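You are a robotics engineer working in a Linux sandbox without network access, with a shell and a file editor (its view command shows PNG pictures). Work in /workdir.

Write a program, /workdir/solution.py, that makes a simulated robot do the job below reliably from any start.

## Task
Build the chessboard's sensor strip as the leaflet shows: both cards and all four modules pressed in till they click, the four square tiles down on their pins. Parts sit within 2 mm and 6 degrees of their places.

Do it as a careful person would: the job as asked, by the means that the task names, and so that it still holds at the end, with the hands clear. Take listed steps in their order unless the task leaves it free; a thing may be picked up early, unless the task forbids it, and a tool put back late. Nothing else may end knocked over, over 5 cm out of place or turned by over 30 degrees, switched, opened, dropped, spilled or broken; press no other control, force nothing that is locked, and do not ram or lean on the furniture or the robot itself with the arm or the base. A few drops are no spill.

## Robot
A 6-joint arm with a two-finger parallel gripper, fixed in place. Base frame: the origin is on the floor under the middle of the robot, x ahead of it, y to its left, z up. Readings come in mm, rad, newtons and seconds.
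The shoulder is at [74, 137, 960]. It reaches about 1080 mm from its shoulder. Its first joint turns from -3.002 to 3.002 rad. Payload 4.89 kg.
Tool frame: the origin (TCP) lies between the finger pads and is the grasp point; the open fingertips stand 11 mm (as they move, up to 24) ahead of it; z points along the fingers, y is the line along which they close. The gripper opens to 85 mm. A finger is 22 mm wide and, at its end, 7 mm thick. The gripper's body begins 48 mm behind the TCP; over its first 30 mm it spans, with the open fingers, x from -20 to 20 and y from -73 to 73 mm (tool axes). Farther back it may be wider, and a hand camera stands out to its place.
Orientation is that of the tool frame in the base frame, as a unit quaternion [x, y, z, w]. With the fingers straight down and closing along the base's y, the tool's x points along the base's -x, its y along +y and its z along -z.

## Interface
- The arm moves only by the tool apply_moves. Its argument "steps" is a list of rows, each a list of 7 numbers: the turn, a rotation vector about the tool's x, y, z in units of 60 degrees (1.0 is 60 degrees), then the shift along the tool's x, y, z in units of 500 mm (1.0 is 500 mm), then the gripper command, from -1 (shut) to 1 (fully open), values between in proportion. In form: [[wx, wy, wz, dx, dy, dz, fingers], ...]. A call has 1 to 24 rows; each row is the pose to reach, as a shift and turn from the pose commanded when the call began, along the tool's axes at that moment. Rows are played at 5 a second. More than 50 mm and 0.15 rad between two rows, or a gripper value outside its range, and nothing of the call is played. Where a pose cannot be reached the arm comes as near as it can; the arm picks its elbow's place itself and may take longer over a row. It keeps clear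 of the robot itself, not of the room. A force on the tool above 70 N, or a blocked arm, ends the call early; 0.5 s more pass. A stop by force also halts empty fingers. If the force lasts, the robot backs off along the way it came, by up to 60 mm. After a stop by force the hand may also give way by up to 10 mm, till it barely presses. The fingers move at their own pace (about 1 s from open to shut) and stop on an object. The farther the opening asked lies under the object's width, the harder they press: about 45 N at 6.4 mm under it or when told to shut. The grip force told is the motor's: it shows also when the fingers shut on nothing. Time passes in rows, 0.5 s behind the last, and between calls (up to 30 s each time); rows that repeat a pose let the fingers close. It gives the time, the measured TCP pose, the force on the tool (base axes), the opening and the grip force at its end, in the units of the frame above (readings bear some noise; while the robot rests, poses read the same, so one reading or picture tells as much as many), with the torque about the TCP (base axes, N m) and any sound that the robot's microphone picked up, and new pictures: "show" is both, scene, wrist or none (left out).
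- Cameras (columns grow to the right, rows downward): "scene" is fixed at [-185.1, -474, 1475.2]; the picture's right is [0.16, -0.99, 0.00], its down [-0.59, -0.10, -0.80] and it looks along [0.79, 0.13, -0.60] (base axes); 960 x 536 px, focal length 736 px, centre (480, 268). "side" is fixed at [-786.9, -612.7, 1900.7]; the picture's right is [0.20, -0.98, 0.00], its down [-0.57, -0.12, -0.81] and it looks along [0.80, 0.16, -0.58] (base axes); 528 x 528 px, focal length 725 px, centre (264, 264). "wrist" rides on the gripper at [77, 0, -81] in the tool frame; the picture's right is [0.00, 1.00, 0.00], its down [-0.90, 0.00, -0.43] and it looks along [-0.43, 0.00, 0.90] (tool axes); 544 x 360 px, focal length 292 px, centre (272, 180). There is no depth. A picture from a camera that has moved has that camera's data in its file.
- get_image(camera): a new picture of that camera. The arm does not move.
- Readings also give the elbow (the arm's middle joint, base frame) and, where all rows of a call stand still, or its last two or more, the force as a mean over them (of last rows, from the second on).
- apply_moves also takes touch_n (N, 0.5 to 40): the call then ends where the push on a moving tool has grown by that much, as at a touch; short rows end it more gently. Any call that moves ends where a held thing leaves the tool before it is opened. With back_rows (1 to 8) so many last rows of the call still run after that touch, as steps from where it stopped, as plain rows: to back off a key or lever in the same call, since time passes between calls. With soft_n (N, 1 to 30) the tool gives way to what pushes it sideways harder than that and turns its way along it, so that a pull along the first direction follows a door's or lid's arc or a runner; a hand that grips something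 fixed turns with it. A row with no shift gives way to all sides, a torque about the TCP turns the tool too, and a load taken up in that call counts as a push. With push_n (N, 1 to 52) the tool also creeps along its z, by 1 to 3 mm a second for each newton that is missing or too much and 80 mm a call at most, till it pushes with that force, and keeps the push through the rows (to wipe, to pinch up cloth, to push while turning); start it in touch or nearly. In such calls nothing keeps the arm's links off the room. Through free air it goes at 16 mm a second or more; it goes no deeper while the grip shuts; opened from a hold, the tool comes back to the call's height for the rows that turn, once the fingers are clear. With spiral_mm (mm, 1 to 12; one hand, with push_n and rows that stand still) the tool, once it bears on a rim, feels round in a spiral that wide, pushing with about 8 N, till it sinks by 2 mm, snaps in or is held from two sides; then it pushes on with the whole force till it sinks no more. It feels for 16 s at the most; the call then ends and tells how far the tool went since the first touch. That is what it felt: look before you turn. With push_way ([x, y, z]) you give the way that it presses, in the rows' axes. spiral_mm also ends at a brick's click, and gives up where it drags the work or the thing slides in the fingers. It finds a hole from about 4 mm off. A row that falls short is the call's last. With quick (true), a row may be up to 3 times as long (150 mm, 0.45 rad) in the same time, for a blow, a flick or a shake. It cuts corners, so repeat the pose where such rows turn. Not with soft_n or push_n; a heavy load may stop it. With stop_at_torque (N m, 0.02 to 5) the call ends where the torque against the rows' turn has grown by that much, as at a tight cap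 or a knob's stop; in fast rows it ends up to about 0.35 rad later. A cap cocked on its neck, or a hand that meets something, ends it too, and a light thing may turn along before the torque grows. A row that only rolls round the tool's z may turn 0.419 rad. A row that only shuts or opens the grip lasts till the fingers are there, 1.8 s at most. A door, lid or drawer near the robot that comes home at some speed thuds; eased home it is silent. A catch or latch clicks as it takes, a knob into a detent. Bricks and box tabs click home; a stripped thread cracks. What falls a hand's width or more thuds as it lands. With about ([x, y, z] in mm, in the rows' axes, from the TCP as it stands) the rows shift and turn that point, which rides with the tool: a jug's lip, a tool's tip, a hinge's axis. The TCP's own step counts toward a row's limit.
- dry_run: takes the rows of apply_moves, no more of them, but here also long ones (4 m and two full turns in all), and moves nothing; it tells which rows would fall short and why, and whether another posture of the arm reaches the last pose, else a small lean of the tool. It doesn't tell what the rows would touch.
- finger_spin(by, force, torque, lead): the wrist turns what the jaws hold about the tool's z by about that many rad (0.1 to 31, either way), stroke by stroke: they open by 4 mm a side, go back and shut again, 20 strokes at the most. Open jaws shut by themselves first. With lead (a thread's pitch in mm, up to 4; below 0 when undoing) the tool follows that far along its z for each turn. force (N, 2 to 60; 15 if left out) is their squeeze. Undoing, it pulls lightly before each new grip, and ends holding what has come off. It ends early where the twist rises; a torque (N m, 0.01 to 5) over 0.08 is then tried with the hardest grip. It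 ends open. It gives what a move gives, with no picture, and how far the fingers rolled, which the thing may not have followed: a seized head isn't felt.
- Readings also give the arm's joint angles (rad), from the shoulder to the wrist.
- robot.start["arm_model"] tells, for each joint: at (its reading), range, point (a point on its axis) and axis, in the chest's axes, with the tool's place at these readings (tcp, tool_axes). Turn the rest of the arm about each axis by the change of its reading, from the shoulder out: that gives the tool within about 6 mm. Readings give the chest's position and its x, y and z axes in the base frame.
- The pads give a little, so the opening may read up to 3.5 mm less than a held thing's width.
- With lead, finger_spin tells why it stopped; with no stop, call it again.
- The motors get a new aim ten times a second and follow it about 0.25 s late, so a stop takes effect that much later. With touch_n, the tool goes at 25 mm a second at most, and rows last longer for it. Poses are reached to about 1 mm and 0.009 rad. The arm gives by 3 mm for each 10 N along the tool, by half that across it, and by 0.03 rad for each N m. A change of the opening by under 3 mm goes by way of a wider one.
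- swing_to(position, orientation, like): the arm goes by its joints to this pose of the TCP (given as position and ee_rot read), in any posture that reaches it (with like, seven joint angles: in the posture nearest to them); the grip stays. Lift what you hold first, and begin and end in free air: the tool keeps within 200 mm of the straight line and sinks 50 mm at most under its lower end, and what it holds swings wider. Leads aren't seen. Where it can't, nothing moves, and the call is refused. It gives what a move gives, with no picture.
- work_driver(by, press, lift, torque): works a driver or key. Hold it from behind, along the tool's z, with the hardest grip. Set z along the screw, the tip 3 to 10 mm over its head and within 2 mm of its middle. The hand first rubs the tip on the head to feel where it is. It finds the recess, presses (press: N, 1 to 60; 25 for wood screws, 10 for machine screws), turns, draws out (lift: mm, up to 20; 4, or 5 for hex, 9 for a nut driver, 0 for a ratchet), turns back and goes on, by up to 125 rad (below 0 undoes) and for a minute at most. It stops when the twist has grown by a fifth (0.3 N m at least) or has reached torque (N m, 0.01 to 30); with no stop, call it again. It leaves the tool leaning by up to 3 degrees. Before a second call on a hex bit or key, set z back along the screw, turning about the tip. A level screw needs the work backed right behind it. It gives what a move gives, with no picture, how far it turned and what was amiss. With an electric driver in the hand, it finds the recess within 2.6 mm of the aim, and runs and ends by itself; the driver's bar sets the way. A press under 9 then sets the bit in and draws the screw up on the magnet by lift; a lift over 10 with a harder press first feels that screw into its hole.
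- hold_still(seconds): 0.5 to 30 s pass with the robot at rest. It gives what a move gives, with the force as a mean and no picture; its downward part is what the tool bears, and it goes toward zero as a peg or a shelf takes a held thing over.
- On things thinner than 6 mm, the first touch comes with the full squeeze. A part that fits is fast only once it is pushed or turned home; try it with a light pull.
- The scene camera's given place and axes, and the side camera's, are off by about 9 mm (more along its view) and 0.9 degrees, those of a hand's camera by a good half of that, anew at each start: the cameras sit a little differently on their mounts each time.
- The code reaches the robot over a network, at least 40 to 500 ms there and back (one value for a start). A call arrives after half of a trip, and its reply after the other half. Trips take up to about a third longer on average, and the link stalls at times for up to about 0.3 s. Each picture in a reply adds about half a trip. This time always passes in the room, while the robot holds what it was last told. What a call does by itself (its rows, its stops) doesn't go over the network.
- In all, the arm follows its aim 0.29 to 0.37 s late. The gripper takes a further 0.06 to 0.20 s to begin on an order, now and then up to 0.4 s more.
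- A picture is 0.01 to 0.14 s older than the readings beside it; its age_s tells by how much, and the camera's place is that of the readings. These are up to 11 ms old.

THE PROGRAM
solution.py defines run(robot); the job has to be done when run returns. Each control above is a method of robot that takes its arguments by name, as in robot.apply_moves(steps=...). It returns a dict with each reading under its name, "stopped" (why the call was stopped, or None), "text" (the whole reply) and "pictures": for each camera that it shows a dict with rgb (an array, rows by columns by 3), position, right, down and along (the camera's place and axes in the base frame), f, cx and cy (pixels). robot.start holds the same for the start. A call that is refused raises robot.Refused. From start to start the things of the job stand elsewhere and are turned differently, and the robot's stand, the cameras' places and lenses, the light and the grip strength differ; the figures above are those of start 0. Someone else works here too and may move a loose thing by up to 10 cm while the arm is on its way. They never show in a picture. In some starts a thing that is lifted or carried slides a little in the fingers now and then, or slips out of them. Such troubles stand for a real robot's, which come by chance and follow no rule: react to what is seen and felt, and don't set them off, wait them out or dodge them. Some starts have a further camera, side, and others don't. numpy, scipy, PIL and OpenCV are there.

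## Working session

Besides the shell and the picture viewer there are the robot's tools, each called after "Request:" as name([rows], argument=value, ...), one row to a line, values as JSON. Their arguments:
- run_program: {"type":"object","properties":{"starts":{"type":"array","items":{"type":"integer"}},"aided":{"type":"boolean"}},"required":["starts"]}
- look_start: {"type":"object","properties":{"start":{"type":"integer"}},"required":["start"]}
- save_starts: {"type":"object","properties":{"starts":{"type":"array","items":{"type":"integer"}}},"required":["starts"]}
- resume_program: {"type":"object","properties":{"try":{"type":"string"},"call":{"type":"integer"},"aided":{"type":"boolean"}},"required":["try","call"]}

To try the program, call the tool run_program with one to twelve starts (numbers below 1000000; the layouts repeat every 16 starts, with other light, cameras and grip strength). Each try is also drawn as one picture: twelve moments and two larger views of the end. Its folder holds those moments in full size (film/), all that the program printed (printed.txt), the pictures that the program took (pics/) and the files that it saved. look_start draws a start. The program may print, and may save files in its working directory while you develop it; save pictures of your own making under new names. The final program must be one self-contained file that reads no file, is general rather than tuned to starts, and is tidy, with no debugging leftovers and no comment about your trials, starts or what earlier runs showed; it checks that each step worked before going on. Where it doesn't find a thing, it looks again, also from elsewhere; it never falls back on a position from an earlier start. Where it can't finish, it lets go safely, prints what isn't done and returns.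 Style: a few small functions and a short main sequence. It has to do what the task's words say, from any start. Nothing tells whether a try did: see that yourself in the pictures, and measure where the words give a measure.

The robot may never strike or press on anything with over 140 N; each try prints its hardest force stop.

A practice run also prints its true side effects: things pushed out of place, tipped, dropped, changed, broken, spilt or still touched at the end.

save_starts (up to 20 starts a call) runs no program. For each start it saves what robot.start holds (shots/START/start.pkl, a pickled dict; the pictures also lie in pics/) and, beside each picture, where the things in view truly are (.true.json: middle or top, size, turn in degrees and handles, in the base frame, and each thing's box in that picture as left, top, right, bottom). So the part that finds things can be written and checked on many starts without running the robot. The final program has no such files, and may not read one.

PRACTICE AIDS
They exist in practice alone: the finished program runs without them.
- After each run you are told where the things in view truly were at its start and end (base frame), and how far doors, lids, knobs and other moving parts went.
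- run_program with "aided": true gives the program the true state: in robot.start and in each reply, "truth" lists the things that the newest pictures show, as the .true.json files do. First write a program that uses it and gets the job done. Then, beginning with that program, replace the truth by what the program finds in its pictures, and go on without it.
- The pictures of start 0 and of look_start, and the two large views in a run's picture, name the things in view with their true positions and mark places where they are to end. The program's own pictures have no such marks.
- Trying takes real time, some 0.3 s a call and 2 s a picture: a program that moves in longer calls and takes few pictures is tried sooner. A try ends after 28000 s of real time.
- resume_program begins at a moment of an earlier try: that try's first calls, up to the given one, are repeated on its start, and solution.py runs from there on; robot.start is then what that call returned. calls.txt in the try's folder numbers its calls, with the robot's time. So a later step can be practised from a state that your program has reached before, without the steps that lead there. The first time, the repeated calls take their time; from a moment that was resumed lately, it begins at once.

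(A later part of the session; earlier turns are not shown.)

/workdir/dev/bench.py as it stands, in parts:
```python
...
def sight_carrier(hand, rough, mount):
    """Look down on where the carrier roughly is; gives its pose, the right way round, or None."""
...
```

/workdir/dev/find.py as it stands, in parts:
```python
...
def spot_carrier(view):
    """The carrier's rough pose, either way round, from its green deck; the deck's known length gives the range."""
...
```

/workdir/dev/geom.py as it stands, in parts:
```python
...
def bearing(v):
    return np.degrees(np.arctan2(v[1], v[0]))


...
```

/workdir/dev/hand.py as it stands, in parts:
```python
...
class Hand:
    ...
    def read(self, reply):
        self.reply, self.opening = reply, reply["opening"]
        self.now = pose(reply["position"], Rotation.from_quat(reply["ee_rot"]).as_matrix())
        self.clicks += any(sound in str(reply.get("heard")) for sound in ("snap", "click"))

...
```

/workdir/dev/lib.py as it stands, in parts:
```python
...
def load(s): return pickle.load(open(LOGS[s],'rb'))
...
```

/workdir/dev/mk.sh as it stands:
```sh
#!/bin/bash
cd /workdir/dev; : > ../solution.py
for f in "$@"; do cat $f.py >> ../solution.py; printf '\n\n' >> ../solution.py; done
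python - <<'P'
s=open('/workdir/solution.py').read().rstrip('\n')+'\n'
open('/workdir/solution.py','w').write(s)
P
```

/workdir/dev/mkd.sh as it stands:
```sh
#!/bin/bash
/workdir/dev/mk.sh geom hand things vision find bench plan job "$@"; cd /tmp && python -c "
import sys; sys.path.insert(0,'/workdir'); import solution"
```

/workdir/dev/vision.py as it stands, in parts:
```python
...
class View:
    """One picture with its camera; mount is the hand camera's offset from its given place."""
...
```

```bash
cd /workdir; cat dev/find.py
```

```text
# ---------------------------------------------------------------- finding parts

# Typical shades as (log red over green, log blue over green, brightness), with the board's grey as white.
SHADES = {
    "board": ((0, 0, 0.95), (0, 0, 1.6)),
    "table": ((-0.2, 0.16, 1.1), (-0.19, 0.17, 0.7)),
    "deck": ((-0.55, -0.38, 0.95), (-0.45, -0.32, 0.6)),
    "red": ((0.9, -0.07, 1.1), (0.55, -0.05, 1.2), (0.65, -0.03, 0.6)),
    "blue": ((-0.25, 0.42, 1.0), (-0.16, 0.35, 0.5), (-0.08, 0.29, 1.1)),
    "green": ((-0.4, -0.42, 1.3), (-0.35, -0.34, 0.8), (-0.3, -0.26, 0.4)),
    "orange": ((0.58, -0.5, 1.45), (0.52, -0.36, 0.85), (0.44, -0.24, 0.45)),
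    "brown": ((0.3, -0.23, 0.8), (0.25, -0.15, 0.45)),
    "cream": ((0.12, -0.26, 1.5), (0.12, -0.24, 0.9)),
    "black": ((0, 0.02, 0.25), (0, 0, 0.42), (0, 0, 0.66)),
}
DIRECTIONS = 8


def shade_gaps(logs, fingers):
    """For each name in SHADES, how far each pixel is from its nearest shade; brightness counts against the surroundings."""
    light = logs.max(2)
    coarse = np.uint8(np.clip(60 * np.where(fingers, np.median(light), light)[::4, ::4] + 180, 0, 255))
    light = light - (cv2.resize(np.float32(cv2.medianBlur(coarse, 41)), light.shape[::-1]) - 180) / 60
    warm, cool = logs[..., 0] - logs[..., 1], logs[..., 2] - logs[..., 1]
    return {name: np.sqrt(np.min([(warm - r) ** 2 + (cool - b) ** 2 + (0.25 * (light - np.float32(np.log(level)))) ** 2
                                  for r, b, level in shades], 0)) for name, shades in SHADES.items()}


class Clues:
    """A view as maps from -1 to 1: how much each pixel looks like each paint, and like an edge of each direction."""

    def __init__(self, view, white, carrier):
        self.view = view
        logs = np.log(cv2.GaussianBlur(np.float32(view.rgb / white), (0, 0), 0.7) + 0.06)
        self.fingers, self.bright = self.mask(view.fingers), logs.min(2) > -0.1
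        gaps = shade_gaps(logs, self.fingers)
        gaps["deck"][~self.mask([(carrier, CARRIER.solids[0])])] = 9
        self.shades = np.argmin(list(gaps.values()), 0)
        ground = np.min([gaps[name] for name in ("board", "table", "deck")], 0)
        coloured = np.min([gaps[paint] for paint in PAINTS[:6]], 0)
        maps = [np.clip((np.minimum(ground, coloured + 0.08) - gaps[paint]) / 0.1, -1, 1) for paint in PAINTS[:7]]
        maps += [np.clip((ground - np.minimum(coloured, gaps["black"])) / 0.2, -0.3, 0.5)]
        dx, dy = (cv2.Sobel(logs, cv2.CV_32F, *order, scale=1 / 8) for order in ((1, 0), (0, 1)))
        angles = np.float32(np.arange(DIRECTIONS) * np.pi / DIRECTIONS)
        across = [np.linalg.norm(dy * np.cos(a) - dx * np.sin(a), axis=2) for a in angles]
        maps += [np.clip((across[k] - across[k - DIRECTIONS // 2] - 0.015) / 0.08, 0, 1) - 0.2 for k in range(DIRECTIONS)]
        self.maps = np.float32([cv2.GaussianBlur(m, (0, 0), 0.9) for m in maps])
        self.maps[:, self.fingers] = self.maps[:, [0, -1]] = self.maps[:, :, [0, -1]] = 0

    def shaded(self, *names):
        return np.isin(self.shades, [list(SHADES).index(name) for name in names])

    def mask(self, solids, grow=0.0):
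        """The pixels that these placed solids cover."""
        covered = np.zeros(self.view.size[::-1], np.uint8)
        for place, (middle, half, _) in solids:
            corners = carry(inv(self.view.camera) @ place, middle + (half + grow) * CORNERS)
            if corners[:, 2].max() > 10:
                cv2.fillConvexPoly(covered, cv2.convexHull(np.int32(np.round(self.view.pixels(corners)))), 1)
        return covered > 0

    def discount(self, solids):
        """What these solids cover is explained, and speaks for no further part."""
        covered = self.mask(solids, 0.5)
        self.maps[:, covered] = np.minimum(self.maps[:, covered], 0)

    def likeness(self, kind, poses):
        """How well the picture shows the part at each of these poses: about 1 for a match."""
        local = np.float32(inv(self.view.camera) @ poses)
        eye = -np.einsum("nji,nj->ni", local[:, :3, :3], local[:, :3, 3])
        sight = sight_number(unit(eye - kind.middle))
        points = (local[:, :3, :3].reshape(-1, 3) @ kind.probes.T).reshape(len(poses), 3, -1) + local[:, :3, 3:]
        scale = np.float32(self.view.focal) / np.maximum(points[:, 2], 1)
        x, y = points[:, 0] * scale, points[:, 1] * scale
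        spots, edges = len(kind.spot_paints), kind.edge_weights.shape[1]
        run = [c[:, -edges:] - c[:, spots:-edges] for c in (y, x)]
        direction = np.int32(np.arctan2(*run) * np.float32(DIRECTIONS / np.pi) + np.float32(DIRECTIONS + 0.5)) % DIRECTIONS
        column, row = (np.int32(np.clip(c[:, :-edges] + np.float32(mid + 0.5), 0, size - 1))
                       for c, mid, size in zip((x, y), self.view.middle, self.view.size))
        cell, page = row * int(self.view.size[0]) + column, self.maps[0].size
        skin = self.maps.take(cell[:, :spots] + np.int32(kind.spot_paints * page)) * kind.spot_weights[sight]
        lines = self.maps.take(cell[:, spots:] + (direction + len(PAINTS)) * page) * kind.edge_weights[sight]
        return 0.6 * skin.sum(1) + 1.2 * lines.sum(1)


class Part:
    """A part at a place."""

    def __init__(self, kind, place, score=0.0):
        self.kind, self.place, self.score, self.turn_known = kind, place, score, True
        self.middle, self.solids = carry(place, kind.middle), solids_at(kind.shape, place)


LIKELY, SURE = 1.05, 1.5
CHANCE = np.random.default_rng(1)


def likeness(clues, kind, poses):
    return np.mean([c.likeness(kind, poses) for c in clues], 0)


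def shaken(kind, poses, shifts, spins):
    """Poses shifted, and turned about the part's middle, in the base frame."""
    middles = placed(poses, kind.middle[None])[:, 0]
    out = poses.copy()
    out[:, :3, :3] = Rotation.from_rotvec(spins).as_matrix() @ poses[:, :3, :3]
    out[:, :3, 3] = middles + shifts - out[:, :3, :3] @ kind.middle
    return out


def distinct(kind, poses, scores, count, apart):
    """The best poses, no two of them alike; a half turn about the part's z changes nothing."""
    middles, keep = placed(poses, kind.middle[None])[:, 0], []
    for k in np.argsort(-scores)[:20 * count]:
        twist = np.abs(np.sum(poses[keep, :3, 0] * poses[k, :3, 0], 1))
        lean = np.sum(poses[keep, :3, 2] * poses[k, :3, 2], 1)
        turned = np.arccos(np.clip(np.minimum(twist, np.abs(lean) if kind.flat else lean), -1, 1))
        if len(keep) < count and np.all(np.linalg.norm(middles[keep] - middles[k], axis=1) + 20 * turned > apart):
            keep.append(k)
    return poses[keep], scores[keep]


def climb(clues, kind, poses, vary, count=40):
    """Improve the best of many poses by ever smaller random changes; gives the few best that differ."""
    poses, scores = distinct(kind, poses, likeness(clues, kind, poses), count, 6)
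    for scale in np.geomspace(1, 0.1, 14):
        brood = 700 // len(poses)
        tried = vary(np.repeat(poses, brood, 0), scale)
        marks = likeness(clues, kind, tried).reshape(-1, brood)
        better, best = marks.max(1) > scores, marks.argmax(1) + brood * np.arange(len(poses))
        poses[better], scores[better] = tried[best[better]], marks.max(1)[better]
        poses, scores = distinct(kind, poses, scores, max(5, int(count * scale)), 4)
    return poses, scores


def dropped(kind, poses, supports):
    """The poses raised or lowered till the part touches what lies under it."""
    poses = poses.copy()
    poses[:, 2, 3] += rise_needed(supports, placed(poses, kind.corners)).max(1)
    return poses


def rise_needed(supports, points):
    """How far each point lies under the top of the highest support at its place."""
    top = np.full(points.shape[:-1], -1e3)
    low, high = points.reshape(-1, 3).min(0), points.reshape(-1, 3).max(0)
    for place, (middle, half, _) in supports:
        centre, span = carry(place, middle), np.abs(place[:3, :3]) @ half
        if np.all(centre[:2] - span[:2] < high[:2]) and np.all(centre[:2] + span[:2] > low[:2]):
            under = np.all(np.abs((points[..., :2] - centre[:2]) @ place[:2, :2]) < half[:2] - 0.5, -1)
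            top[under] = np.maximum(top[under], centre[2] + span[2])
    return top - points[..., 2]


def search(clues, kind, near, within, supports, count=4000):
    """The likeliest ways for a part to lie with its middle near a point."""
    def vary(poses, scale):
        n = len(poses)
        spins = CHANCE.normal(0, scale * min(0.35, 6 / kind.radius), (n, 3))
        spins[:, :2] *= CHANCE.random((n, 1)) < 0.5
        spins += poses[:, :3, 0] * CHANCE.normal(0, 0.3 * scale, (n, 1)) * (CHANCE.random((n, 1)) < 0.3)
        spins += poses[:, :3, 2] * CHANCE.normal(0, 1.2 * scale, (n, 1)) * (CHANCE.random((n, 1)) < 0.3 * kind.round)
        return dropped(kind, shaken(kind, poses, CHANCE.normal(0, 3.5 * scale, (n, 3)), spins), supports)

    faces = np.array([np.eye(4)] * 4 + [turn(EX, 33), turn(EX, 90), turn(EX, 90), turn(EX, 180), turn(EY, 90)])
    poses = pose(near - kind.middle) @ faces[CHANCE.integers(1 if kind.flat else len(faces), size=count)]
    poses[:, :3, 3] = near - poses[:, :3, :3] @ kind.middle
    poses = shaken(kind, poses, 0, CHANCE.normal(0, 0.33, (count, 3)) * (CHANCE.random((count, 1)) < 0.5))
    poses = shaken(kind, poses, CHANCE.normal(0, within / 2, (count, 3)), CHANCE.uniform(0, 2 * np.pi, (count, 1)) * EZ)
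    return climb(clues, kind, dropped(kind, poses, supports), vary)


def locate(clues, kind, near, within, supports):
    """The part as it lies near a point, with a score that tells how well the pictures bear it out."""
    found = []
    for guess in search(clues, kind, near, within, supports)[0][:4]:
        place, share = settle([c.view for c in clues], kind, guess)
        afloat = abs(rise_needed(supports, carry(place, kind.corners)).max())
        found.append(Part(kind, place, likeness(clues, kind, place[None])[0] + share - 0.05 * np.clip(afloat - 1.5, 0, 4)))
    return max(found, key=lambda part: part.score)


def settle(views, kind, guess):
    """Fit a part's edges; one that stands nearly level is taken as level."""
    spin = 0.01 if kind.round and guess[2, 2] > 0.95 else 4
    place, shares = refine(views, kind.shape, guess, 1.5, (4, 4, spin))
    if kind.flat and place[2, 2] < 0:
        place = place @ pose(2 * kind.middle) @ turn(EY, 180)
    if angle(place[:3, 2], EZ) < (1.5 if kind.flat else 3):
        level = pose(place[:3, 3]) @ turn(EZ, bearing(place[:3, 0]))
        place, shares = refine(views, kind.shape, level, 1.5, (0.01, 0.01, spin), (2, 1.5))
    return place, shares.mean()


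def blade_turn(views, place):
    """The turn of a standing beeper's blade, from the dark patch under its disc in low views, and the evidence."""
    floor = np.array([(x, y, 0.3) for x in spread(-14, 14, 0.4) for y in spread(-14, 14, 0.4)])
    blade, disc = (3.2 * EZ, np.array([6.4, 1.8, 3.5]), False), (BEEPER.middle, BEEPER.half + 0.5, True)
    turns, evidence = np.arange(0, 180, 2), np.zeros(90)
    for view in views:
        eye = carry(inv(place), view.camera[:3, 3])
        points = floor[~blocked([disc], eye, floor) & view.shows(carry(place, floor))]
        hidden = np.array([blocked([blade], carry(turn(EZ, -t), eye), carry(turn(EZ, -t), points), 0) for t in turns])
        under = hidden.any(0)
        if under.sum() > 50:
            hidden, blue = hidden[:, under], view.colours(view.project(carry(place, points[under])))[:, 2]
            blue = np.minimum(blue, np.percentile(blue, 75))
            evidence -= unit(hidden - hidden.mean(1, keepdims=True)) @ unit(blue - blue.mean()) * np.sqrt(under.sum() / 1000)
    return turns[evidence.argmax()], evidence.max()


# ---------------------------------------------------------------- finding the carrier, the board and what stands round them

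def rectangle(points):
    """The least rectangle round points: its level pose, x along the longer side, and its two lengths."""
    middle, sides, degrees = cv2.minAreaRect(np.float32(points[:, :2]))
    return pose((*middle, points[:, 2].mean())) @ turn(EZ, degrees + 90 * (sides[1] > sides[0])), sorted(sides)[::-1]


def patches(mask, closing=1, opening=1):
    """The connected patches of a mask, the largest first."""
    for step, size in ((cv2.MORPH_CLOSE, closing), (cv2.MORPH_OPEN, opening)):
        mask = cv2.morphologyEx(np.uint8(mask), step, np.ones((size, size), np.uint8))
    labels, count = ndimage.label(mask)
    return [labels == k + 1 for k in np.argsort(-np.bincount(labels.ravel(), minlength=count + 1)[1:])[:4]]


def spot_carrier(view):
    """The carrier's rough pose, either way round, from its green deck; the deck's known length gives the range."""
    logs = np.log(cv2.GaussianBlur(view.rgb, (0, 0), 1) + 8)
    eye = view.camera[:3, 3]
    for patch in patches(logs[..., 1] - logs[..., ::2].max(2) > 0.16, 5, 5):
        deck, (length, width) = rectangle(view.on_level(np.argwhere(patch)[:, ::-1], eye[2] - 300))
        if patch.sum() > 2000 and 2.7 < length / width < 4.4:
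            return pose(eye + (deck[:3, 3] - eye) * 352 / length - 15.5 * EZ, deck[:3, :3])
    return None


def top_view(clues, cells, test):
    """Which of these points most of the pictures that show them show as passing the test."""
    votes = np.zeros(cells.shape[:-1])
    for c in clues:
        at = np.float32(c.view.project(cells))
        votes += cv2.remap(np.float32(np.where(c.fingers, 0, 2 * test(c) - 1)), at[..., 0], at[..., 1], cv2.INTER_NEAREST)
    return votes > 0


def find_surroundings(clues, carrier):
    """The board's pose, the table's outline, and obstacles for the leaflet and the dishes."""
    cells = carry(carrier, np.stack(np.meshgrid(np.arange(-620, 620, 3.0), np.arange(-350, 330, 3.0), 0.0), -1)[:, :, 0])
    board, _ = rectangle(cells[patches(top_view(clues, cells, lambda c: c.shaded("board", "black")), 1, 13)[0]])
    board = max((board, board @ turn(EZ, 180)), key=lambda b: b[:3, 0] @ carrier[:3, 0])
    board = refine([c.view for c in clues], BOARD, board, (10, 10, 0.01), (0.01, 0.01, 2), (10, 8, 5, 3, 2))[0]
    cells = cells - BOARD_THICK * EZ
    local = carry(inv(board), cells)
    beside = (np.abs(local[..., 0]) > 390) | (local[..., 1] > 170)
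    table = np.any(patches(top_view(clues, cells, lambda c: c.shaded("table")), 1, 7), 0)
    tall = []
    for patch in patches(beside & top_view(clues, cells, lambda c: c.shaded("orange", "red", "brown")), 3, 9):
        if patch.sum() > 450 and local[patch][:, 0].mean() ** 2 > 400 ** 2:
            low, high = local[patch].min(0) - (12, 12, 0), local[patch].max(0) + (12, 12, 48)
            tall.append((board, ((low + high) / 2, (high - low) / 2, False)))
    paper = top_view(clues, cells, lambda c: c.bright & c.shaded("board", "cream"))
    for patch in patches(paper & (local[..., 1] > 170) & (np.abs(local[..., 0]) < 400), 9, 3)[:1]:
        foot = local[patch.argmax(0), np.arange(patch.shape[1])][patch.any(0)]
        slope, offset = least_squares(lambda line: np.polyval(line, foot[:, 0]) - foot[:, 1], (0, np.median(foot[:, 1])), loss="cauchy").x
        leaflet = pose((foot[:, 0].mean(), slope * foot[:, 0].mean() + offset, -BOARD_THICK)) @ turn(EZ, np.degrees(np.arctan(slope)))
        tall.append((board @ leaflet @ turn(EX, -27), (np.array([0, 18, 150]), np.array([225, 20, 150]), False)))
    return board, cv2.convexHull(np.float32(cells[table][:, :2])), tall


def best_showing(clues, point, count=3):
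    """The pictures that show a point and what lies round it, those that have it nearest their middle first."""
    around = point + 14 * CORNERS * (1, 1, 0)
    ranked = sorted(clues, key=lambda c: np.linalg.norm(c.view.project(point) - c.view.middle) + 1e3 * np.mean(~c.view.shows(around)))
    return ranked[:1] + [c for c in ranked[1:count] if c.view.shows(around).all()]


def standing_out(clues, kind, height):
    """Yields points where a part's paint stands out from its surroundings, the clearest first."""
    heats = []
    for c in clues:
        scale = c.view.focal / (c.view.camera[2, 3] - height)
        small, big = (int(size * scale) | 1 for size in (1.3 * kind.half[:2].min(), 4 * kind.radius))
        odds = np.maximum(c.maps[kind.paints], 0)
        heats.append(np.max([cv2.blur(o, (small, small)) - cv2.blur(o, (big, big)) for o in odds], 0))
    for _ in range(60):
        best = np.argmax([heat.max() for heat in heats])
        if heats[best].max() < 0.1:
            return
        point = clues[best].view.on_level(np.unravel_index(heats[best].argmax(), heats[best].shape)[::-1], height)[0]
        yield point
        for c, heat in zip(clues, heats):
            heat[c.mask([(pose(point), (0, np.array([17, 17, 12]), False))])] = 0
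```

```bash
cd /workdir; cat dev/bench.py dev/plan.py
```

```text
# ---------------------------------------------------------------- what is known of the work place

NARROW = 12.0


def look_from(hand, tools, costs, opening=None):
    """Go to the cheapest of these tool poses that the arm gets to and take a picture; gives that pose's number."""
    for k in [k for k in np.argsort(costs)[:12] if np.isfinite(costs[k])]:
        if hand.can_visit(tools[k]):
            hand.travel(tools[k], opening, show="wrist")
            return k
    return None


def look_at(hand, point, yaw, tilt, away, opening=None):
    """Take a picture of a point, as nearly as the arm allows from the side and tilt asked; gives whether it could."""
    changes = np.array(list(itertools.product(range(-180, 180, 15), range(-20, 51, 10))))
    tools = np.array([looking(point, yaw + a, tilt + b, away) for a, b in changes])
    return look_from(hand, tools, np.abs(changes) @ (0.04, 0.05) + 0.3 * hand.strain(tools), opening) is not None


def sight_carrier(hand, rough, mount):
    """Look down on where the carrier roughly is; gives its pose, the right way round, or None."""
    yaw = min((bearing(rough[:3, 0]) + side for side in (-90, 90)), key=lambda y: hand.strain(looking(rough[:3, 3], y, -5, 400)[None])[0])
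    if not look_at(hand, rough[:3, 3], yaw, -5, 400):
        return None
    view = View(hand.reply, mount=mount)
    spotted = spot_carrier(view)
    if spotted is None:
        return None
    fits = [refine([view], CARRIER, spotted @ turn(EZ, half), 6, (0.01, 0.01, 2), (5, 4, 3, 2, 1.5)) for half in (0, 180)]
    return max(fits, key=lambda fit: fit[1][0])[0]


def first_guesses(hand):
    """Yields rough poses of the carrier: from the fixed cameras, then from the hand's camera all round the robot."""
    for name in ("scene", "side"):
        if name in hand.robot.start["pictures"]:
            yield spot_carrier(View(hand.robot.get_image(camera=name), name))
    for degrees in (-45, -20, -70, 10, 40, 70) * 2:
        if look_at(hand, carry(pose(hand.shoulder) @ turn(EZ, degrees), np.array([620, 0, -200])), degrees + 180, -5, 480):
            yield spot_carrier(View(hand.reply))


def measure_carrier(hand):
    """The hand camera's true mount, the carrier's pose, and the board's grey as that camera shows it."""
    for rough in first_guesses(hand):
        rough = None if rough is None else sight_carrier(hand, rough, np.eye(4))
        if rough is None:
            continue
        hand.ceiling, views = rough[2, 3] + PIN_TOP + 20, []
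        for x, yaw, tilt in ((-90, 180, 0), (-60, 270, 22), (60, 270, -22), (90, 0, 0)):
            if look_at(hand, carry(rough, np.array([x, 0, 20])), bearing(rough[:3, 0]) + yaw, tilt, 195, OPEN):
                views.append(View(hand.reply))
        mount, carrier, shares = calibrate(views, CARRIER, rough) if len(views) > 2 else (None, None, [0])
        if min(shares) > 0.55:
            board = carry(carrier, np.array([(x, y, 0) for x in range(-200, 200, 5) for y in (-100, -85, 85)]))
            greys = [v.colours(v.project(board[v.shows(board)])) for v in views]
            return mount, carrier, np.median(np.vstack(greys), 0)
    raise Trouble("the carrier was not found")


class Bench:
    """The carrier, what stands round it, the parts that lie loose and the steps that are done."""

    def __init__(self, hand):
        self.hand, self.loose, self.done, self.surveys, self.board = hand, [], [], 0, None
        self.mount, self.carrier, self.white = measure_carrier(hand)
        self.survey()

    def clues(self):
        """The newest picture; what is built already is explained."""
        clues = Clues(View(self.hand.reply, mount=self.mount), self.white, self.carrier)
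        clues.discount(self.built())
        return clues

    def built(self):
        return [solid for kind, seat in self.done for solid in solids_at(kind.shape, self.carrier @ seat)]

    def supports(self):
        table = (self.board, ((-BOARD_THICK - 30) * EZ, np.array([900, 900, 30]), False))
        return [table] + solids_at(BOARD, self.board) + solids_at(CARRIER, self.carrier) + self.built()

    def obstacles(self, but=None):
        return self.supports() + self.hand.tall + [solid for part in self.loose if part is not but for solid in part.solids]

    def survey(self):
        """Look over the whole table, each time from other places, and note where the loose parts lie."""
        middle = self.carrier @ pose((0, -40, 0)) if self.board is None else self.board
        shift, clues = CHANCE.uniform(-40, 40, 2) * (self.surveys > 0), []
        for x, y in ((330, 100), (330, -90), (110, -90), (110, 100), (-110, 100), (-110, -90), (-330, -90), (-330, 100)):
            if look_at(self.hand, carry(middle, np.r_[shift * (1, 0.5) + (x, y), 0]), bearing(middle[:3, 0]) - 90, -15, 335, NARROW):
                clues.append(self.clues())
        if self.board is None:
            self.board, self.table, self.hand.tall = find_surroundings(clues, self.carrier)
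        self.surveys += 1
        for c in clues:
            c.discount(self.hand.tall)
        known, self.loose = self.loose, []
        for part in known:
            seeing = best_showing(clues, part.middle)
            if likeness(seeing, part.kind, part.place[None])[0] > 0.7:
                self.note(part, clues)
        for kind in KINDS:
            had = [k for k, _ in self.done] + [part.kind for part in self.loose]
            for _ in range([k for k, _ in STEPS].count(kind) - had.count(kind)):
                self.note(self.seek(kind, clues), clues)

    def note(self, part, clues):
        if part:
            self.loose.append(part)
            for c in clues:
                c.discount(part.solids)

    def seek(self, kind, clues):
        """The likeliest part of a kind in the pictures, if any; the deck's own print must not pass for one."""
        tried = []
        for near in standing_out(clues, kind, self.board[2, 3] + 7):
            if cv2.pointPolygonTest(self.table, (float(near[0]), float(near[1])), False) >= 0:
                part = locate(best_showing(clues, near), kind, near, 0.7 * kind.radius + 5, self.supports())
                part.score -= 0.2 * np.all(np.abs(carry(inv(self.carrier), part.middle)[:2]) < (180, 50))
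                tried.append(part)
                if part.score > SURE or len(tried) == 6:
                    break
        return max((part for part in tried if part.score > LIKELY), key=lambda part: part.score, default=None)

    def close_views(self, part, count, tilt, away, below=0.0):
        """Pictures of a part from different sides, past whatever could hide it."""
        obstacles = self.obstacles(but=part)
        yaws, tilts = np.array(list(itertools.product(range(0, 360, 15), tilt - np.arange(-12, 37, 4)))).T
        tools = np.array([looking(part.middle, y, t, away, below) for y, t in zip(yaws, tilts)])
        sight = part.middle + (placed(tools, CAMERA_AT[None]) - part.middle) * np.linspace(0.15, 0.6, 12)[:, None]
        costs = np.abs(tilts - tilt) / 12 + 0.5 * self.hand.strain(tools, obstacles) + CHANCE.uniform(0, 0.2, len(tools))
        costs += np.where(clearance(tools, OPEN, obstacles) > 6, 0, np.inf) + 3 * (distance(obstacles, sight).min(1) < 5)
        clues = []
        for _ in range(count):
            k = look_from(self.hand, tools, costs, OPEN)
            if k is not None:
                clues.append(self.clues())
                costs += 3 * np.cos(np.radians(yaws - yaws[k])) ** 4
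        return clues

    def examine(self, rough):
        """Look closely at a loose part; gives it as it lies now, with the pictures taken."""
        kind, clues = rough.kind, self.close_views(rough, 2, 14, 170)
        if not clues:
            raise Trouble("the hand's camera cannot be brought to it")
        others = [solid for other in self.loose if other is not rough for solid in other.solids]
        for c in clues:
            c.discount(others)
        part = locate(clues, kind, rough.middle, 12, self.supports())
        if part.score < LIKELY or min(c.likeness(kind, part.place[None])[0] for c in clues) < 0.35:
            self.loose.remove(rough)
            raise Trouble("it is not where it was seen")
        self.loose[self.loose.index(rough)] = part
        if kind.round and part.place[2, 2] > 0.99:
            degrees, evidence = blade_turn([c.view for c in self.close_views(part, 3, 38, 140, 12)], part.place)
            part.place, part.turn_known = part.place @ turn(EZ, degrees), evidence > 0.6
        return part, [c.view for c in clues]

    def track_carrier(self, hiders):
        """Bring the carrier's pose up to date from the newest picture; gives whether that shows it."""
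        view = View(self.hand.reply, mount=self.mount)
        fit, shares = refine([view], CARRIER, self.carrier, (3, 3, 0.01), (0.01, 0.01, 0.7), (6, 4, 3, 2, 1.5), hiders + self.built())
        if shares[0] > 0.45:
            self.carrier = fit
        return shares[0] > 0.45

    def refind_carrier(self):
        found = sight_carrier(self.hand, self.carrier, self.mount)
        if found is None:
            raise Trouble("the carrier is not where it was")
        self.carrier = raised(found, self.carrier[2, 3] - found[2, 3])
        self.track_carrier([])
# ---------------------------------------------------------------- choosing a grip

BACK_OFF = 35.0


class Plan:
    """A grip (the tool's pose in the part's frame), the finger openings, and the goal: a seat or a resting place."""

    def __init__(self, grip, width, opening, goal, final):
        self.grip, self.width, self.opening, self.goal, self.final = grip, width, opening, goal, final


def grips(kind, spin):
    """The grips that close along the part's y turned by spin degrees: poses, a cost for a poor hold, the width."""
    length, half_width = kind.half[1::-1] if spin == 90 else kind.half[:2]
    frame, tip = pose(kind.middle) @ turn(EZ, spin), tip_ahead(2 * half_width)
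    length = 2 if kind.round else length
    face = carry(frame, np.array([(x, 0, z) for x in spread(-length, length, 2) for z in spread(-kind.half[2], kind.half[2], 1)]))
    choices = np.array(list(itertools.product([a for a in range(-24, 25, 8) if a == 0 or abs(a) < length - 8], np.arange(-1.5, 8, 1.25))))
    pitches = np.array([frame @ turn(EY, pitch) @ down(yaw) for pitch in range(-180, 180, 8) for yaw in (0, 180)] + [frame @ down(0), frame @ down(180)])
    poses = (pitches[:, None] @ np.array([pose((0, 0, deep - tip)) for _, deep in choices])).copy()
    poses[..., :3, 3] += choices[:, :1] * frame[:3, 0]
    poses, choices = poses.reshape(-1, 4, 4), np.tile(choices, (len(pitches), 1))
    local = (face - poses[:, None, :3, 3]) @ poses[:, :3, :3]
    hold = np.sum((np.abs(local[..., 0]) < 11) & (local[..., 2] < tip), 1) / min(len(face), 11 * 2 * kind.half[2])
    costs = 4 * np.clip(1 - hold, 0, 1) ** 2 + (choices[:, 0] / 16) ** 2 - 0.04 * choices[:, 1]
    return poses[hold > 0.25], costs[hold > 0.25], 2 * half_width


def lean(tools):
    return angle(tools[..., :3, 2], -EZ)


def awkwardness(hand, tools, width, opening, obstacles):
    """A cost for taking or leaving a part at each tool pose: in along the open fingers, straight up with them shut."""
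    costs = np.maximum(hand.strain(tools, obstacles), hand.strain(raised(tools, 50))) + (lean(tools) / 40) ** 2
    room = np.where(np.isfinite(costs) & (lean(tools) < 66), 9.0, -9.0)
    checks = [(tools, width)] + [(backed(tools, by), opening) for by in (0, 12, BACK_OFF)] + [(raised(tools, by), width) for by in (12, 30)]
    for poses, gape in checks:
        if np.any(room > 0.6):
            room[room > 0.6] = np.minimum(room[room > 0.6], clearance(poses[room > 0.6], gape, obstacles))
    return np.where(room > 0.6, costs + 1.5 * np.clip(1 - room / 3, 0, 1) ** 2, np.inf)


def resting_places(bench, part, rolls):
    """Poses on the emptiest places of the board in which the part, rolled so, can be left."""
    kind = part.kind
    spots = carry(bench.board, np.array([(x, y, 0) for x in range(-240, 321, 20) for y in range(-120, 101, 20)]))
    room = distance(bench.obstacles(but=part)[2:], spots + 5 * EZ)
    costs = np.where(room > kind.radius + 8, -np.minimum(room, kind.radius + 45), np.inf) + CHANCE.uniform(0, 4, len(spots))
    costs += np.abs(np.linalg.norm(spots - bench.hand.shoulder, axis=1) - 640) / 12 + np.linalg.norm(spots - part.middle, axis=1) / 50
    places = []
    for _ in range(3):
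        spot = spots[costs.argmin()]
        costs += 100 * (np.linalg.norm(spots - spot, axis=1) < 70)
        for roll in rolls:
            lying = turn(EX, roll) @ pose(-kind.middle)
            lying = raised(lying, -carry(lying, kind.corners)[:, 2].min())
            places += [pose(spot) @ turn(EZ, yaw) @ lying for yaw in range(0, 360, 30)]
    return np.array(places)


def choose_plan(hand, bench, part, seat, daring):
    """Take the part straight to its seat if any grip allows; else stand it up, or first lay it on its side."""
    kind, obstacles, options = part.kind, bench.obstacles(but=part), []
    for spin in range(0, 180, 15 if kind.round else 90):
        poses, costs, width = grips(kind, spin)
        for margin in {min(OPEN - width, m) for m in (15, 7)}:
            taking = costs + awkwardness(hand, part.place @ poses, width, width + margin, obstacles)
            taking += 6 / margin + (0.6 * (spin == 90) + CHANCE.uniform(0, 0.6 * daring)) * (not kind.round)
            options.append((poses[np.isfinite(taking)], taking[np.isfinite(taking)], width, width + margin))
    stages = [(np.array([seat, seat @ turn(EZ, 180)]), 38)] * part.turn_known + [(resting_places(bench, part, [0]), 60)]
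    stages += [(resting_places(bench, part, [-90, 90]), 60)] * int(part.place[2, 2] < -0.3)
    for goals, most_lean in stages:
        plans = []
        for poses, taking, width, opening in options:
            leaning = lean(goals[:, None] @ poses)
            guess = np.where(leaning < most_lean, taking + (leaning / 30) ** 2, np.inf)
            chosen = [k for k in np.argsort(guess, None)[:800] if np.isfinite(guess.flat[k])]
            g, k = np.unravel_index(np.array(chosen, int), guess.shape)
            if chosen:
                costs = guess[g, k] + awkwardness(hand, goals[g] @ poses[k], width, opening, obstacles)
                plans += [(costs[n], Plan(poses[k[n]], width, opening, goals[g[n]], len(goals) == 2)) for n in np.argsort(costs)[:30:3]]
        for cost, plan in sorted(plans, key=lambda p: p[0])[:15]:
            if cost < (7 if plan.final else 20) and hand.can_visit(part.place @ plan.grip, plan.goal @ plan.grip):
                return plan
    raise Trouble("the fingers find no room round it")
```

```bash
cd /workdir; cat dev/job.py dev/dbg.py dev/lib.py
```

```text
# ---------------------------------------------------------------- the job

def in_pads(error):
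    """What the pads leave of a small error in the tool's frame: they centre and square the part."""
    return nudge(six_of(error) * (1, 0, 1, 0, 1, 0))


def take(hand, bench, part, views, plan):
    """Grip the part and lift it a little; gives its pose in the tool's frame."""
    kind = part.kind
    hand.travel(backed(part.place @ plan.grip, BACK_OFF), plan.opening, show="wrist")
    clues = bench.clues()
    if clues.likeness(kind, part.place[None])[0] < 0.25:
        raise Trouble("it has been moved")
    target = settle(views + [clues.view], kind, part.place)[0] @ plan.grip
    if hand.feel(target, 5, 5.0) and gap(hand.now, target)[0] > 3:
        hand.line(backed(hand.aim, 20))
        raise Trouble("a finger met something")
    hand.grip(max(plan.width - 10, 0))
    if abs(hand.opening - plan.width) > 3:
        hand.grip(plan.opening)
        hand.line(backed(hand.aim, 20))
        raise Trouble("the fingers missed it")
    bench.loose.remove(part)
    return in_pads(inv(hand.now) @ target) @ inv(plan.grip)


def check_hold(hand, plan):
    if abs(hand.opening - plan.width) > 4:
        raise Trouble("it slipped out of the fingers")


def see_in_hand(hand, bench, kind, held):
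    """The part's pose in the tool's frame by the newest picture: it may have slid between the pads."""
    clues, tool = bench.clues(), hand.now

    def vary(poses, scale):
        x, z, pitch = CHANCE.normal(0, scale, (3, len(poses), 1))
        return shaken(kind, poses, 2.5 * (x * tool[:3, 0] + z * tool[:3, 2]), 0.08 * pitch * tool[:3, 1])

    def fit(guess, shift, degrees):
        pivot = pose(carry(guess, kind.middle), tool[:3, :3])
        sigmas = np.r_[shift, 0.4, shift, np.radians((0.3, degrees, 0.3))]
        six, shares = adjust([clues.view], kind.shape, lambda view, x: pivot @ nudge(x) @ inv(pivot) @ guess, sigmas, (3, 2, 2, 1.5))
        place = pivot @ in_pads(nudge(six)) @ inv(pivot) @ guess
        return place, clues.likeness(kind, place[None])[0] + shares[0]

    same, score = fit(tool @ held, 0.1, 0.15)
    guesses = climb([clues], kind, vary(np.array([same] * 2000), 2), vary, 20)[0]
    slid, better = max((fit(guess, 1, 2) for guess in guesses[:3]), key=lambda f: f[1])
    return inv(tool) @ (slid if better > score + 0.2 else same)


def let_go(hand, opening):
    hand.grip(opening)
    hand.line(backed(hand.aim, BACK_OFF), step=8, show="wrist")


def set_down(hand, bench, kind, held, plan):
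    """Leave the held part on a free place of the board."""
    hand.travel(raised(plan.goal @ inv(held), 30), show="wrist")
    held = see_in_hand(hand, bench, kind, held)
    hand.line(raised(plan.goal @ inv(held), 9))
    hand.feel(raised(plan.goal @ inv(held), -8), 2.5)
    check_hold(hand, plan)
    bench.loose.append(Part(kind, hand.now @ held))
    let_go(hand, plan.opening)


def push_home(hand, kind, held, seat):
    """Lower the held part on to its seat and press; gives how far above the seat it ends."""
    def height():
        return (hand.now @ held)[2, 3] - seat[2, 3]

    clicks = hand.clicks
    hand.line(raised(seat @ inv(held), 16 if kind.flat else 12))
    hand.feel(raised(seat @ inv(held), -6), 3)
    if kind.flat:
        if height() > 4:
            hand.press(8, 1, spiral_mm=3.5)
        hand.press(6)
        return height()
    for newtons in (12, 25):
        if hand.clicks == clicks:
            hand.press(newtons, 7)
        if hand.clicks == clicks and newtons < 20 and height() > 4.5:
            hand.press(15, 1, spiral_mm=3.5)
    if hand.clicks > clicks:
        hand.press(15, 3)
    return height()


def insert(hand, bench, kind, held, plan, seat):
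    """Bring the held part into its seat and let go; gives whether it clicked or is down on its pins."""
    seat = min((seat, seat @ turn(EZ, 180)), key=lambda s: gap(bench.carrier @ s, plan.goal)[1])
    hand.travel(raised(bench.carrier @ seat @ inv(held), 34), show="wrist")
    for _ in range(3):
        held = see_in_hand(hand, bench, kind, held)
        if not bench.track_carrier(solids_at(kind.shape, hand.now @ held)):
            bench.refind_carrier()
            hand.travel(raised(bench.carrier @ seat @ inv(held), 34), show="wrist")
            continue
        if clearance((bench.carrier @ seat @ inv(held))[None], plan.width, bench.obstacles())[0] < -1:
            break
        clicks = hand.clicks
        height = push_home(hand, kind, held, bench.carrier @ seat)
        check_hold(hand, plan)
        if hand.clicks > clicks or height < (4 if kind.flat else 3):
            let_go(hand, plan.opening)
            return kind.flat or hand.clicks > clicks
        hand.line(raised(hand.aim, 34 - height), step=6, show="wrist")
    part = Part(kind, hand.now @ held)
    places = resting_places(bench, part, [0])
    plan.goal = places[awkwardness(hand, places @ inv(held), plan.width, plan.opening, bench.obstacles()).argmin()]
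    set_down(hand, bench, kind, held, plan)
    raise Trouble("it would not go in")


def off_seat(part, seat):
    """How far a part is from its seat: sideways and upward (mm), and in angle (degrees)."""
    offset = carry(inv(seat), part.place[:3, 3])
    turned = angle(part.place[:3, 2], EZ) if part.kind.round else min(gap(part.place, seat @ turn(EZ, half))[1] for half in (0, 180))
    return np.linalg.norm(offset[:2]), offset[2], turned


def press_on_top(hand, bench, kind, seat):
    """Press a part that sits in its socket with the shut fingertips; gives whether it clicked or is right down."""
    top = kind.corners[np.abs(kind.corners[:, 0]) < 25 * (kind is not CARD) + 100 * (kind is CARD), 2].max() - 2 * (kind is CARD)
    tools = np.array([seat @ pose((0, 0, top + tip_ahead(0))) @ down(yaw) for yaw in (0, 180)])
    tool, clicks = tools[hand.strain(tools).argmin()], hand.clicks
    hand.travel(raised(tool, 14), 0)
    hand.feel(raised(tool, -3), 3)
    hand.press(8 if kind.flat else 28, 10)
    height = hand.now[2, 3] - tool[2, 3]
    hand.play(hand.way(hand.aim, raised(hand.aim, 10)), NARROW)
    return hand.clicks > clicks or height < 0.8


def attempt(hand, bench, kind, seat, number):
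    """One go at a step: find a part of that kind and bring it into its seat, or into a better position for that."""
    parts = sorted((part for part in bench.loose if part.kind is kind), key=lambda part: -part.score)
    if not parts:
        raise Trouble("none is to be seen")
    at_seat = [part for part in parts if off_seat(part, bench.carrier @ seat)[0] < 10]
    part, views = bench.examine((at_seat or parts[number // 2 % len(parts):])[0])
    sideways, upward, degrees = off_seat(part, bench.carrier @ seat)
    if sideways < 2 and upward < 4.5 and degrees < 7 and press_on_top(hand, bench, kind, bench.carrier @ seat):
        bench.loose.remove(part)
        return True
    plan = choose_plan(hand, bench, part, bench.carrier @ seat, number)
    held = take(hand, bench, part, views, plan)
    if not plan.final:
        set_down(hand, bench, kind, held, plan)
        return False
    clicked = insert(hand, bench, kind, held, plan, seat)
    if not clicked:
        bench.loose.append(Part(kind, bench.carrier @ seat))
    return clicked


def do_step(hand, bench, kind, seat):
    lost_track = False
    for number in range(10):
        try:
            if lost_track:
                bench.survey()
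            lost_track = False
            if attempt(hand, bench, kind, seat, number):
                bench.done.append((kind, seat))
                return True
        except Trouble as trouble:
            print(f"{kind.name}: {trouble}; looking again")
            lost_track = True
    return False


def run(robot):
    hand = Hand(robot)
    bench = Bench(hand)
    for kind, seat in STEPS:
        if not do_step(hand, bench, kind, seat):
            print("not done:", kind.name)
            break
    hand.travel(raised(hand.aim, 120), OPEN)
# ======== development only
import pickle, time, traceback
np.set_printoptions(suppress=True, precision=1, linewidth=200)
LOG, STATE = [], {}
_out = open("dbg.txt", "w")
def D(*a):
    h = STATE.get('hand'); print(f"[{STATE.get('n',0)} {h.reply['clock'] if h else 0:.0f}]", *a, file=_out, flush=True)
def deg6(p): return six_of(p) * [1, 1, 1, 57.3, 57.3, 57.3]
def terr(kind, P):
    T = [q for q in STATE.get('truth', []) if q['name'] == kind.name]
    if not T: return ''
    lo, hi = kind.corners.min(0), kind.corners.max(0); c = carry(P, (lo + hi) / 2)
    q = min(T, key=lambda q: np.linalg.norm(c - q['centre']))
    return 'ERR', np.r_[c - q['centre'], (bearing(P[:3, 0]) - q['yaw'] + 90) % 180 - 90, angle(P[:3, 2], EZ) - q['tilt']], q['tilt']
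class Spy:
    def __init__(s, r): s.r, s.start, s.Refused = r, r.start, r.Refused
    def __getattr__(s, n):
        f = getattr(s.r, n)
        def g(**k):
            out = f(**k); STATE['n'] = STATE.get('n', 0) + 1
            if out.get('pictures'):
                if 'truth' in out: STATE['truth'] = out['truth']
                LOG.append((STATE['n'], STATE.get('tag'), {**out, 'pictures': {c: {**p, 'rgb': cv2.imencode('.png', p['rgb'])[1]} for c, p in out['pictures'].items()}}))
            if n == 'dry_run' and 'would fall short' in out: D('  dry', out['text'][:170])
            if n == 'apply_moves':
                if out['stopped'] and 'as much as was asked' not in out['stopped']: D('  STOP', out['stopped'][:90])
                if out.get('heard'): D('  heard', out['heard'])
                if 'spiral_mm' in k: D('  spiral', [l[:200] for l in out['text'].split('\n') if not l.startswith(('clock','position','ee_rot','contact_f','torque','opening','finger_f','joint','elbow','chest','truth','mean'))])
            return out
        return g
def wrap(owner, name, after):
    f = owner[name] if isinstance(owner, dict) else getattr(owner, name)
    def g(*a, **k):
        old, STATE['tag'] = STATE.get('tag'), name; t = time.process_time()
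        try: r = f(*a, **k)
        finally: STATE['tag'] = old
        STATE['dt'] = round(time.process_time() - t, 1); after(r, *a); return r
    owner.__setitem__(name, g) if isinstance(owner, dict) else setattr(owner, name, g)
G_ = globals()
wrap(G_, 'calibrate', lambda r, *a: D('cal', deg6(r[0]), r[1][:3, 3], np.round(r[2] * 100)))
wrap(Bench, 'survey', lambda r, b: (STATE.update(bench=b), D('survey', STATE['dt'], len(b.hand.tall), [(p.kind.name[:5], round(float(p.score), 2), np.round(carry(inv(b.board), p.middle)).astype(int).tolist()) for p in b.loose])))
wrap(Bench, 'examine', lambda r, b, p: D('== examine', p.kind.name, round(r[0].score, 2), np.round(carry(inv(b.board), r[0].middle)), 'tilt', round(angle(r[0].place[:3, 2], EZ)), *terr(p.kind, r[0].place)))
wrap(G_, 'blade_turn', lambda r, v, p: D('  blade', r[0], round(r[1], 2), [int(90 - angle(x.camera[:3, 3] - p[:3, 3], EZ)) for x in v]))
wrap(G_, 'choose_plan', lambda r, h, b, p, *a: D('  plan', STATE['dt'], 'final' if r.final else 'rest', 'w', round(r.width), round(r.opening), 'lean', round(lean(p.place @ r.grip)), round(lean(r.goal @ r.grip)), 'tip', carry(r.grip, tip_ahead(r.width) * EZ)))
wrap(G_, 'take', lambda r, h, b, p, v, plan: D('  took', h.opening, deg6(r @ plan.grip)))
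wrap(G_, 'see_in_hand', lambda r, h, b, k, held: D('  in hand', carry(r, k.middle) - carry(held, k.middle), round(deg6(r @ inv(held))[4], 1), *terr(k, h.now @ r)))
_tc = Bench.track_carrier
def tc(b, hid):
    old = b.carrier; r = _tc(b, hid); D('  carrier', r, deg6(inv(old) @ b.carrier)[[0, 1, 5]].round(2).tolist()); return r
Bench.track_carrier = tc
def st(n):
    def f(r, h, *a):
        s = STATE.get('seat'); D('   ', n, a[-1] if n == 'press' and len(a) == 1 else a[0] if n == 'press' else r, '' if s is None else deg6(inv(s[1]) @ h.now @ s[0]), h.reply['contact_force'])
    return f
wrap(Hand, 'feel', st('feel')); wrap(Hand, 'press', st('press'))
_ph = push_home
def push_home(hand, kind, held, seat):
    STATE['seat'] = (held, seat)
    try: return _ph(hand, kind, held, seat)
    finally: STATE['seat'] = None
wrap(G_, 'press_on_top', lambda r, *a: D('  on top', r))
SAG = []
wrap(Hand, 'follow', lambda r, h, *a: SAG.append(np.r_[h.now[:3, 3] - h.aim[:3, 3], deg6(inv(h.aim) @ h.now)[3:]]))
_hi = Hand.__init__
def hi(h, r): _hi(h, r); STATE['hand'] = h
Hand.__init__ = hi
_ti = Trouble.__init__
Trouble.__init__ = lambda s, *a: (_ti(s, *a), D('TROUBLE', *a))[0]
_run = run
def run(robot):
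    try: _run(Spy(robot))
    except Exception: D(traceback.format_exc()); raise
    finally:
        if SAG: D('sag', (10 * np.mean(SAG, 0)), 10 * np.std(SAG, 0), 'cpu', round(time.process_time()))
        b = STATE.get('bench')
        pickle.dump((LOG, b and dict(mount=b.mount, white=b.white, carrier=b.carrier, board=b.board, tall=b.hand.tall, table=b.table)), open('log.pkl', 'wb'))
import pickle,glob,sys,time,os
_D='/workdir/dev/'
for _f in ['geom','hand','things','vision','find','bench','plan','job']:
    if os.path.exists(_D+_f+'.py'): exec(compile(open(_D+_f+'.py').read(),_D+_f+'.py','exec'))
from show import sheet,rectify
np.set_printoptions(suppress=True,linewidth=200,precision=2)
LOGS={int(f.split('start')[1].split('/')[0]):f for f in glob.glob('/workdir/runs/00[67]_start*/log.pkl')}
def load(s): return pickle.load(open(LOGS[s],'rb'))
def truth_of(L,name):
    for t,r in L:
        for q in r['truth']:
            if q['name']==name: return q
def overlay(v,items,k=3,crop=None,dots=True):
    im=cv2.resize(v.rgb,None,fx=k,fy=k,interpolation=cv2.INTER_CUBIC).clip(0,255)
    im=(255*(im/255)**0.7).astype(np.uint8)
    for shape,P in items:
        if not dots: break
        seen=facing_edges(shape,carry(inv(P),v.camera[:3,3]))
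        for p in v.project(carry(P,shape.at[seen])): cv2.circle(im,tuple(int(round(x)) for x in (p+.5)*k-.5),1 if k>2 else 0,(255,0,255),-1)
    if crop:
        c=(v.project(carry(items[0][1],np.array([0,0,10.])))*k).astype(int); im=cv2.getRectSubPix(im,(crop[0]*k,crop[1]*k),(float(c[0]),float(c[1])))
    return im[::-1,::-1].copy()
```

```bash
cd /workdir; python - <<'E'
import re
s=open('dev/bench.py').read()
s=s.replace("yield spot_carrier(View(hand.robot.get_image(camera=name), name))","yield spot_carrier(View(hand.robot.start, name))")
open('dev/bench.py','w').write(s)
E
dev/mkd.sh dbg; cd dev; python - <<'E'
from lib import *
for s in range(16):
    st=pickle.load(open(f'/workdir/shots/{s}/start.pkl','rb'))
    out=[]
    for n in ('scene','side'):
        if n in st['pictures']:
            p=spot_carrier(View(st,n)); out.append((n,None if p is None else (p[:3,3].round(0).tolist(),round(bearing(p[:3,0])))))
    import json,glob
    T=json.load(open(glob.glob(f'/workdir/shots/{s}/pics/*scene*.true.json')[0]))
    T=T if isinstance(T,list) else T.get('things',T)
    c=[q for q in T if 'carrier' in q['name']]
    print(s,out,[(q.get('centre'),q.get('yaw')) for q in c])
E
```

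```text
0 [('scene', ([638.0, -409.0, 754.0], 45)), ('side', ([651.0, -418.0, 774.0], 44))] []
1 [('scene', ([580.0, -332.0, 766.0], 46)), ('side', ([580.0, -341.0, 761.0], 45))] [([581.0, -332.0, 778.0], -135.0)]
2 [('scene', ([541.0, -309.0, 764.0], 44)), ('side', ([542.0, -297.0, 745.0], 45))] [([546.0, -297.0, 778.0], -135.0)]
3 [('scene', ([701.0, -437.0, 750.0], 46)), ('side', ([667.0, -446.0, 768.0], 45))] []
4 [('scene', ([686.0, -371.0, 760.0], 45)), ('side', ([683.0, -379.0, 765.0], 45))] []
5 [('scene', ([663.0, -332.0, 767.0], 45)), ('side', ([647.0, -329.0, 756.0], 46))] [([652.0, -332.0, 778.0], -135.0)]
6 [('scene', ([713.0, -394.0, 755.0], 46)), ('side', ([708.0, -405.0, 767.0], 45))] [([723.0, -403.0, 778.0], -135.0)]
7 [('scene', ([788.0, -216.0, 464.0], 45)), ('side', ([541.0, -298.0, 762.0], 46))] [([546.0, -297.0, 778.0], -135.0)]
8 [('scene', ([594.0, -398.0, 790.0], 45)), ('side', None)] []
9 [('scene', ([517.0, -403.0, 768.0], 45)), ('side', ([515.0, -407.0, 752.0], 45))] []
10 [('scene', ([649.0, -474.0, 760.0], 45)), ('side', ([649.0, -467.0, 756.0], 45))] []
11 [('scene', ([502.0, -417.0, 781.0], 45)), ('side', ([506.0, -409.0, 751.0], 45))] [([511.0, -403.0, 778.0], -135.0)]
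12 [('scene', ([644.0, -340.0, 741.0], 45)), ('side', ([657.0, -332.0, 753.0], 45))] []
13 [('scene', ([604.0, -372.0, 763.0], 45)), ('side', ([616.0, -358.0, 750.0], 46))] []
14 [('scene', ([543.0, -363.0, 752.0], 45)), ('side', ([879.0, -411.0, 259.0], 45))] [([546.0, -368.0, 778.0], -135.0)]
15 [('scene', ([611.0, -281.0, 765.0], 45)), ('side', ([610.0, -306.0, 760.0], 45))] [([617.0, -297.0, 778.0], -135.0)]
```

```bash
cd /workdir; python - <<'E'
s=open('dev/bench.py').read()
s=s.replace("""        rough = None if rough is None else sight_carrier(hand, rough, np.eye(4))
        if rough is None:
            continue
""","""        in_reach = rough is not None and abs(rough[2, 3] - hand.shoulder[2]) < 330
        rough = sight_carrier(hand, rough, np.eye(4)) if in_reach else None
        if rough is None:
            continue
""")
open('dev/bench.py','w').write(s)
E
dev/mkd.sh dbg
```

```text
(no output)
```

Request:
run_program(starts=[0], aided=true)

```text
start 0: the program crashed; ended at 186 s after 84 calls; force stops 0; side effects: none; picture: runs/011_start0/film.png
truly, at the start (base frame, mm): dark square tile middle [804.0, -411.0, 758.0], turned -49.0 degrees; light square tile middle [858.0, -51.0, 754.0], turned 46.0 degrees; dark square tile middle [613.0, -274.0, 759.0], turned 36.0 degrees; light square tile middle [651.0, -176.0, 759.0], turned -28.0 degrees; sensor card middle [507.0, -732.0, 753.0], turned 91.0 degrees; sensor card middle [473.0, -428.0, 764.0], turned -132.0 degrees; processor module middle [512.0, -265.0, 763.0], turned 15.0 degrees; beeper middle [475.0, -614.0, 763.0], turned -64.0 degrees; orange terminal block middle [484.0, -555.0, 764.0], turned 177.0 degrees; green terminal block middle [512.0, -359.0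, 764.0], turned -152.0 degrees
truly, at the end (base frame, mm): dark square tile middle [804.0, -411.0, 758.0], turned -49.0 degrees; light square tile middle [858.0, -51.0, 754.0], turned 46.0 degrees; dark square tile middle [613.0, -274.0, 759.0], turned 36.0 degrees; light square tile middle [651.0, -176.0, 759.0], turned -28.0 degrees; sensor card middle [507.0, -732.0, 753.0], turned 91.0 degrees; sensor card middle [473.0, -428.0, 764.0], turned -132.0 degrees; processor module middle [512.0, -265.0, 763.0], turned 15.0 degrees; beeper middle [475.0, -614.0, 763.0], turned -64.0 degrees; orange terminal block middle [484.0, -555.0, 764.0], turned 177.0 degrees; green terminal block middle [512.0, -359.0, 764.0], turned -152.0 degrees
Traceback (most recent call last):
  File "solution.py", line 1456, in run
    try: _run(Spy(robot))
         ~~~~^^^^^^^^^^^^
  File "solution.py", line 1378, in run
    bench = Bench(hand)
  File "solution.py", line 1002, in __init__
    self.mount, self.carrier, self.white = measure_carrier(hand)
                                           ~~~~~~~~~~~~~~~^^^^^^
  File "solution.py", line 994, in measure_carrier
    raise Trouble("the carrier was not found")
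<run_path>.Trouble: the carrier was not found
```

```bash
cd /workdir; cat runs/011_start0/dbg.txt | cut -c1-250 | head -40; head -30 runs/011_start0/calls.txt | cut -c1-200
```

```text
[10 21] cal [-0.7 -4.8  5.4  0.4 -0.4  0.5] [ 652.6 -403.5  760.2] [79. 23. 91. 77.]
[20 44] cal [-4.6 -2.9  1.1  0.4 -0.1 -1.1] [ 651.  -405.2  764.9] [79. 16. 92. 78.]
[32 71] cal [-5.8 -1.9 -0.1  0.5  0.  -1.7] [ 650.6 -406.   766.3] [77. 15. 88. 89.]
[44 96] cal [-5.2 -2.   0.7  0.5 -0.  -1.4] [ 650.9 -405.8  765.6] [78. 16. 90. 90.]
[64 141] cal [-5.9 -1.9  0.1  0.4  0.  -1.7] [ 650.8 -406.   766.1] [76. 14. 87. 90.]
[76 167] cal [-3.7  3.5 -3.2  0.7  0.2 -2.5] [ 655.3 -406.5  770.8] [90. 10. 82. 25.]
[84 185] TROUBLE the carrier was not found
[84 185] Traceback (most recent call last):
  File "solution.py", line 1456, in run
    try: _run(Spy(robot))
         ~~~~^^^^^^^^^^^^
  File "solution.py", line 1378, in run
    bench = Bench(hand)
  File "solution.py", line 1002, in __init__
    self.mount, self.carrier, self.white = measure_carrier(hand)
                                           ~~~~~~~~~~~~~~~^^^^^^
  File "solution.py", line 994, in measure_carrier
    raise Trouble("the carrier was not found")
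<run_path>.Trouble: the carrier was not found

[84 185] sag [ 6.4  3.   5.2  0.3 -0.3 -0.1] [9.7 9.7 8.2 1.3 1.5 1.2] cpu 16
1 0.4 s dry_run
2 4.1 s apply_moves
3 5.0 s dry_run
4 9.0 s apply_moves
5 9.6 s dry_run
6 13.5 s apply_moves
7 14.1 s dry_run
8 16.8 s apply_moves
9 17.5 s dry_run
10 21.4 s apply_moves
11 23.2 s dry_run
12 27.1 s apply_moves
13 28.0 s dry_run
14 31.9 s apply_moves
15 32.6 s dry_run
16 36.6 s apply_moves
17 37.3 s dry_run
18 40.0 s apply_moves
19 40.6 s dry_run
20 44.5 s apply_moves
21 46.2 s dry_run
22 50.1 s apply_moves
23 50.8 s dry_run
24 53.4 s apply_moves
25 54.4 s dry_run
26 58.4 s apply_moves
27 59.2 s dry_run
28 63.1 s apply_moves
29 63.8 s dry_run
30 66.5 s apply_moves
```

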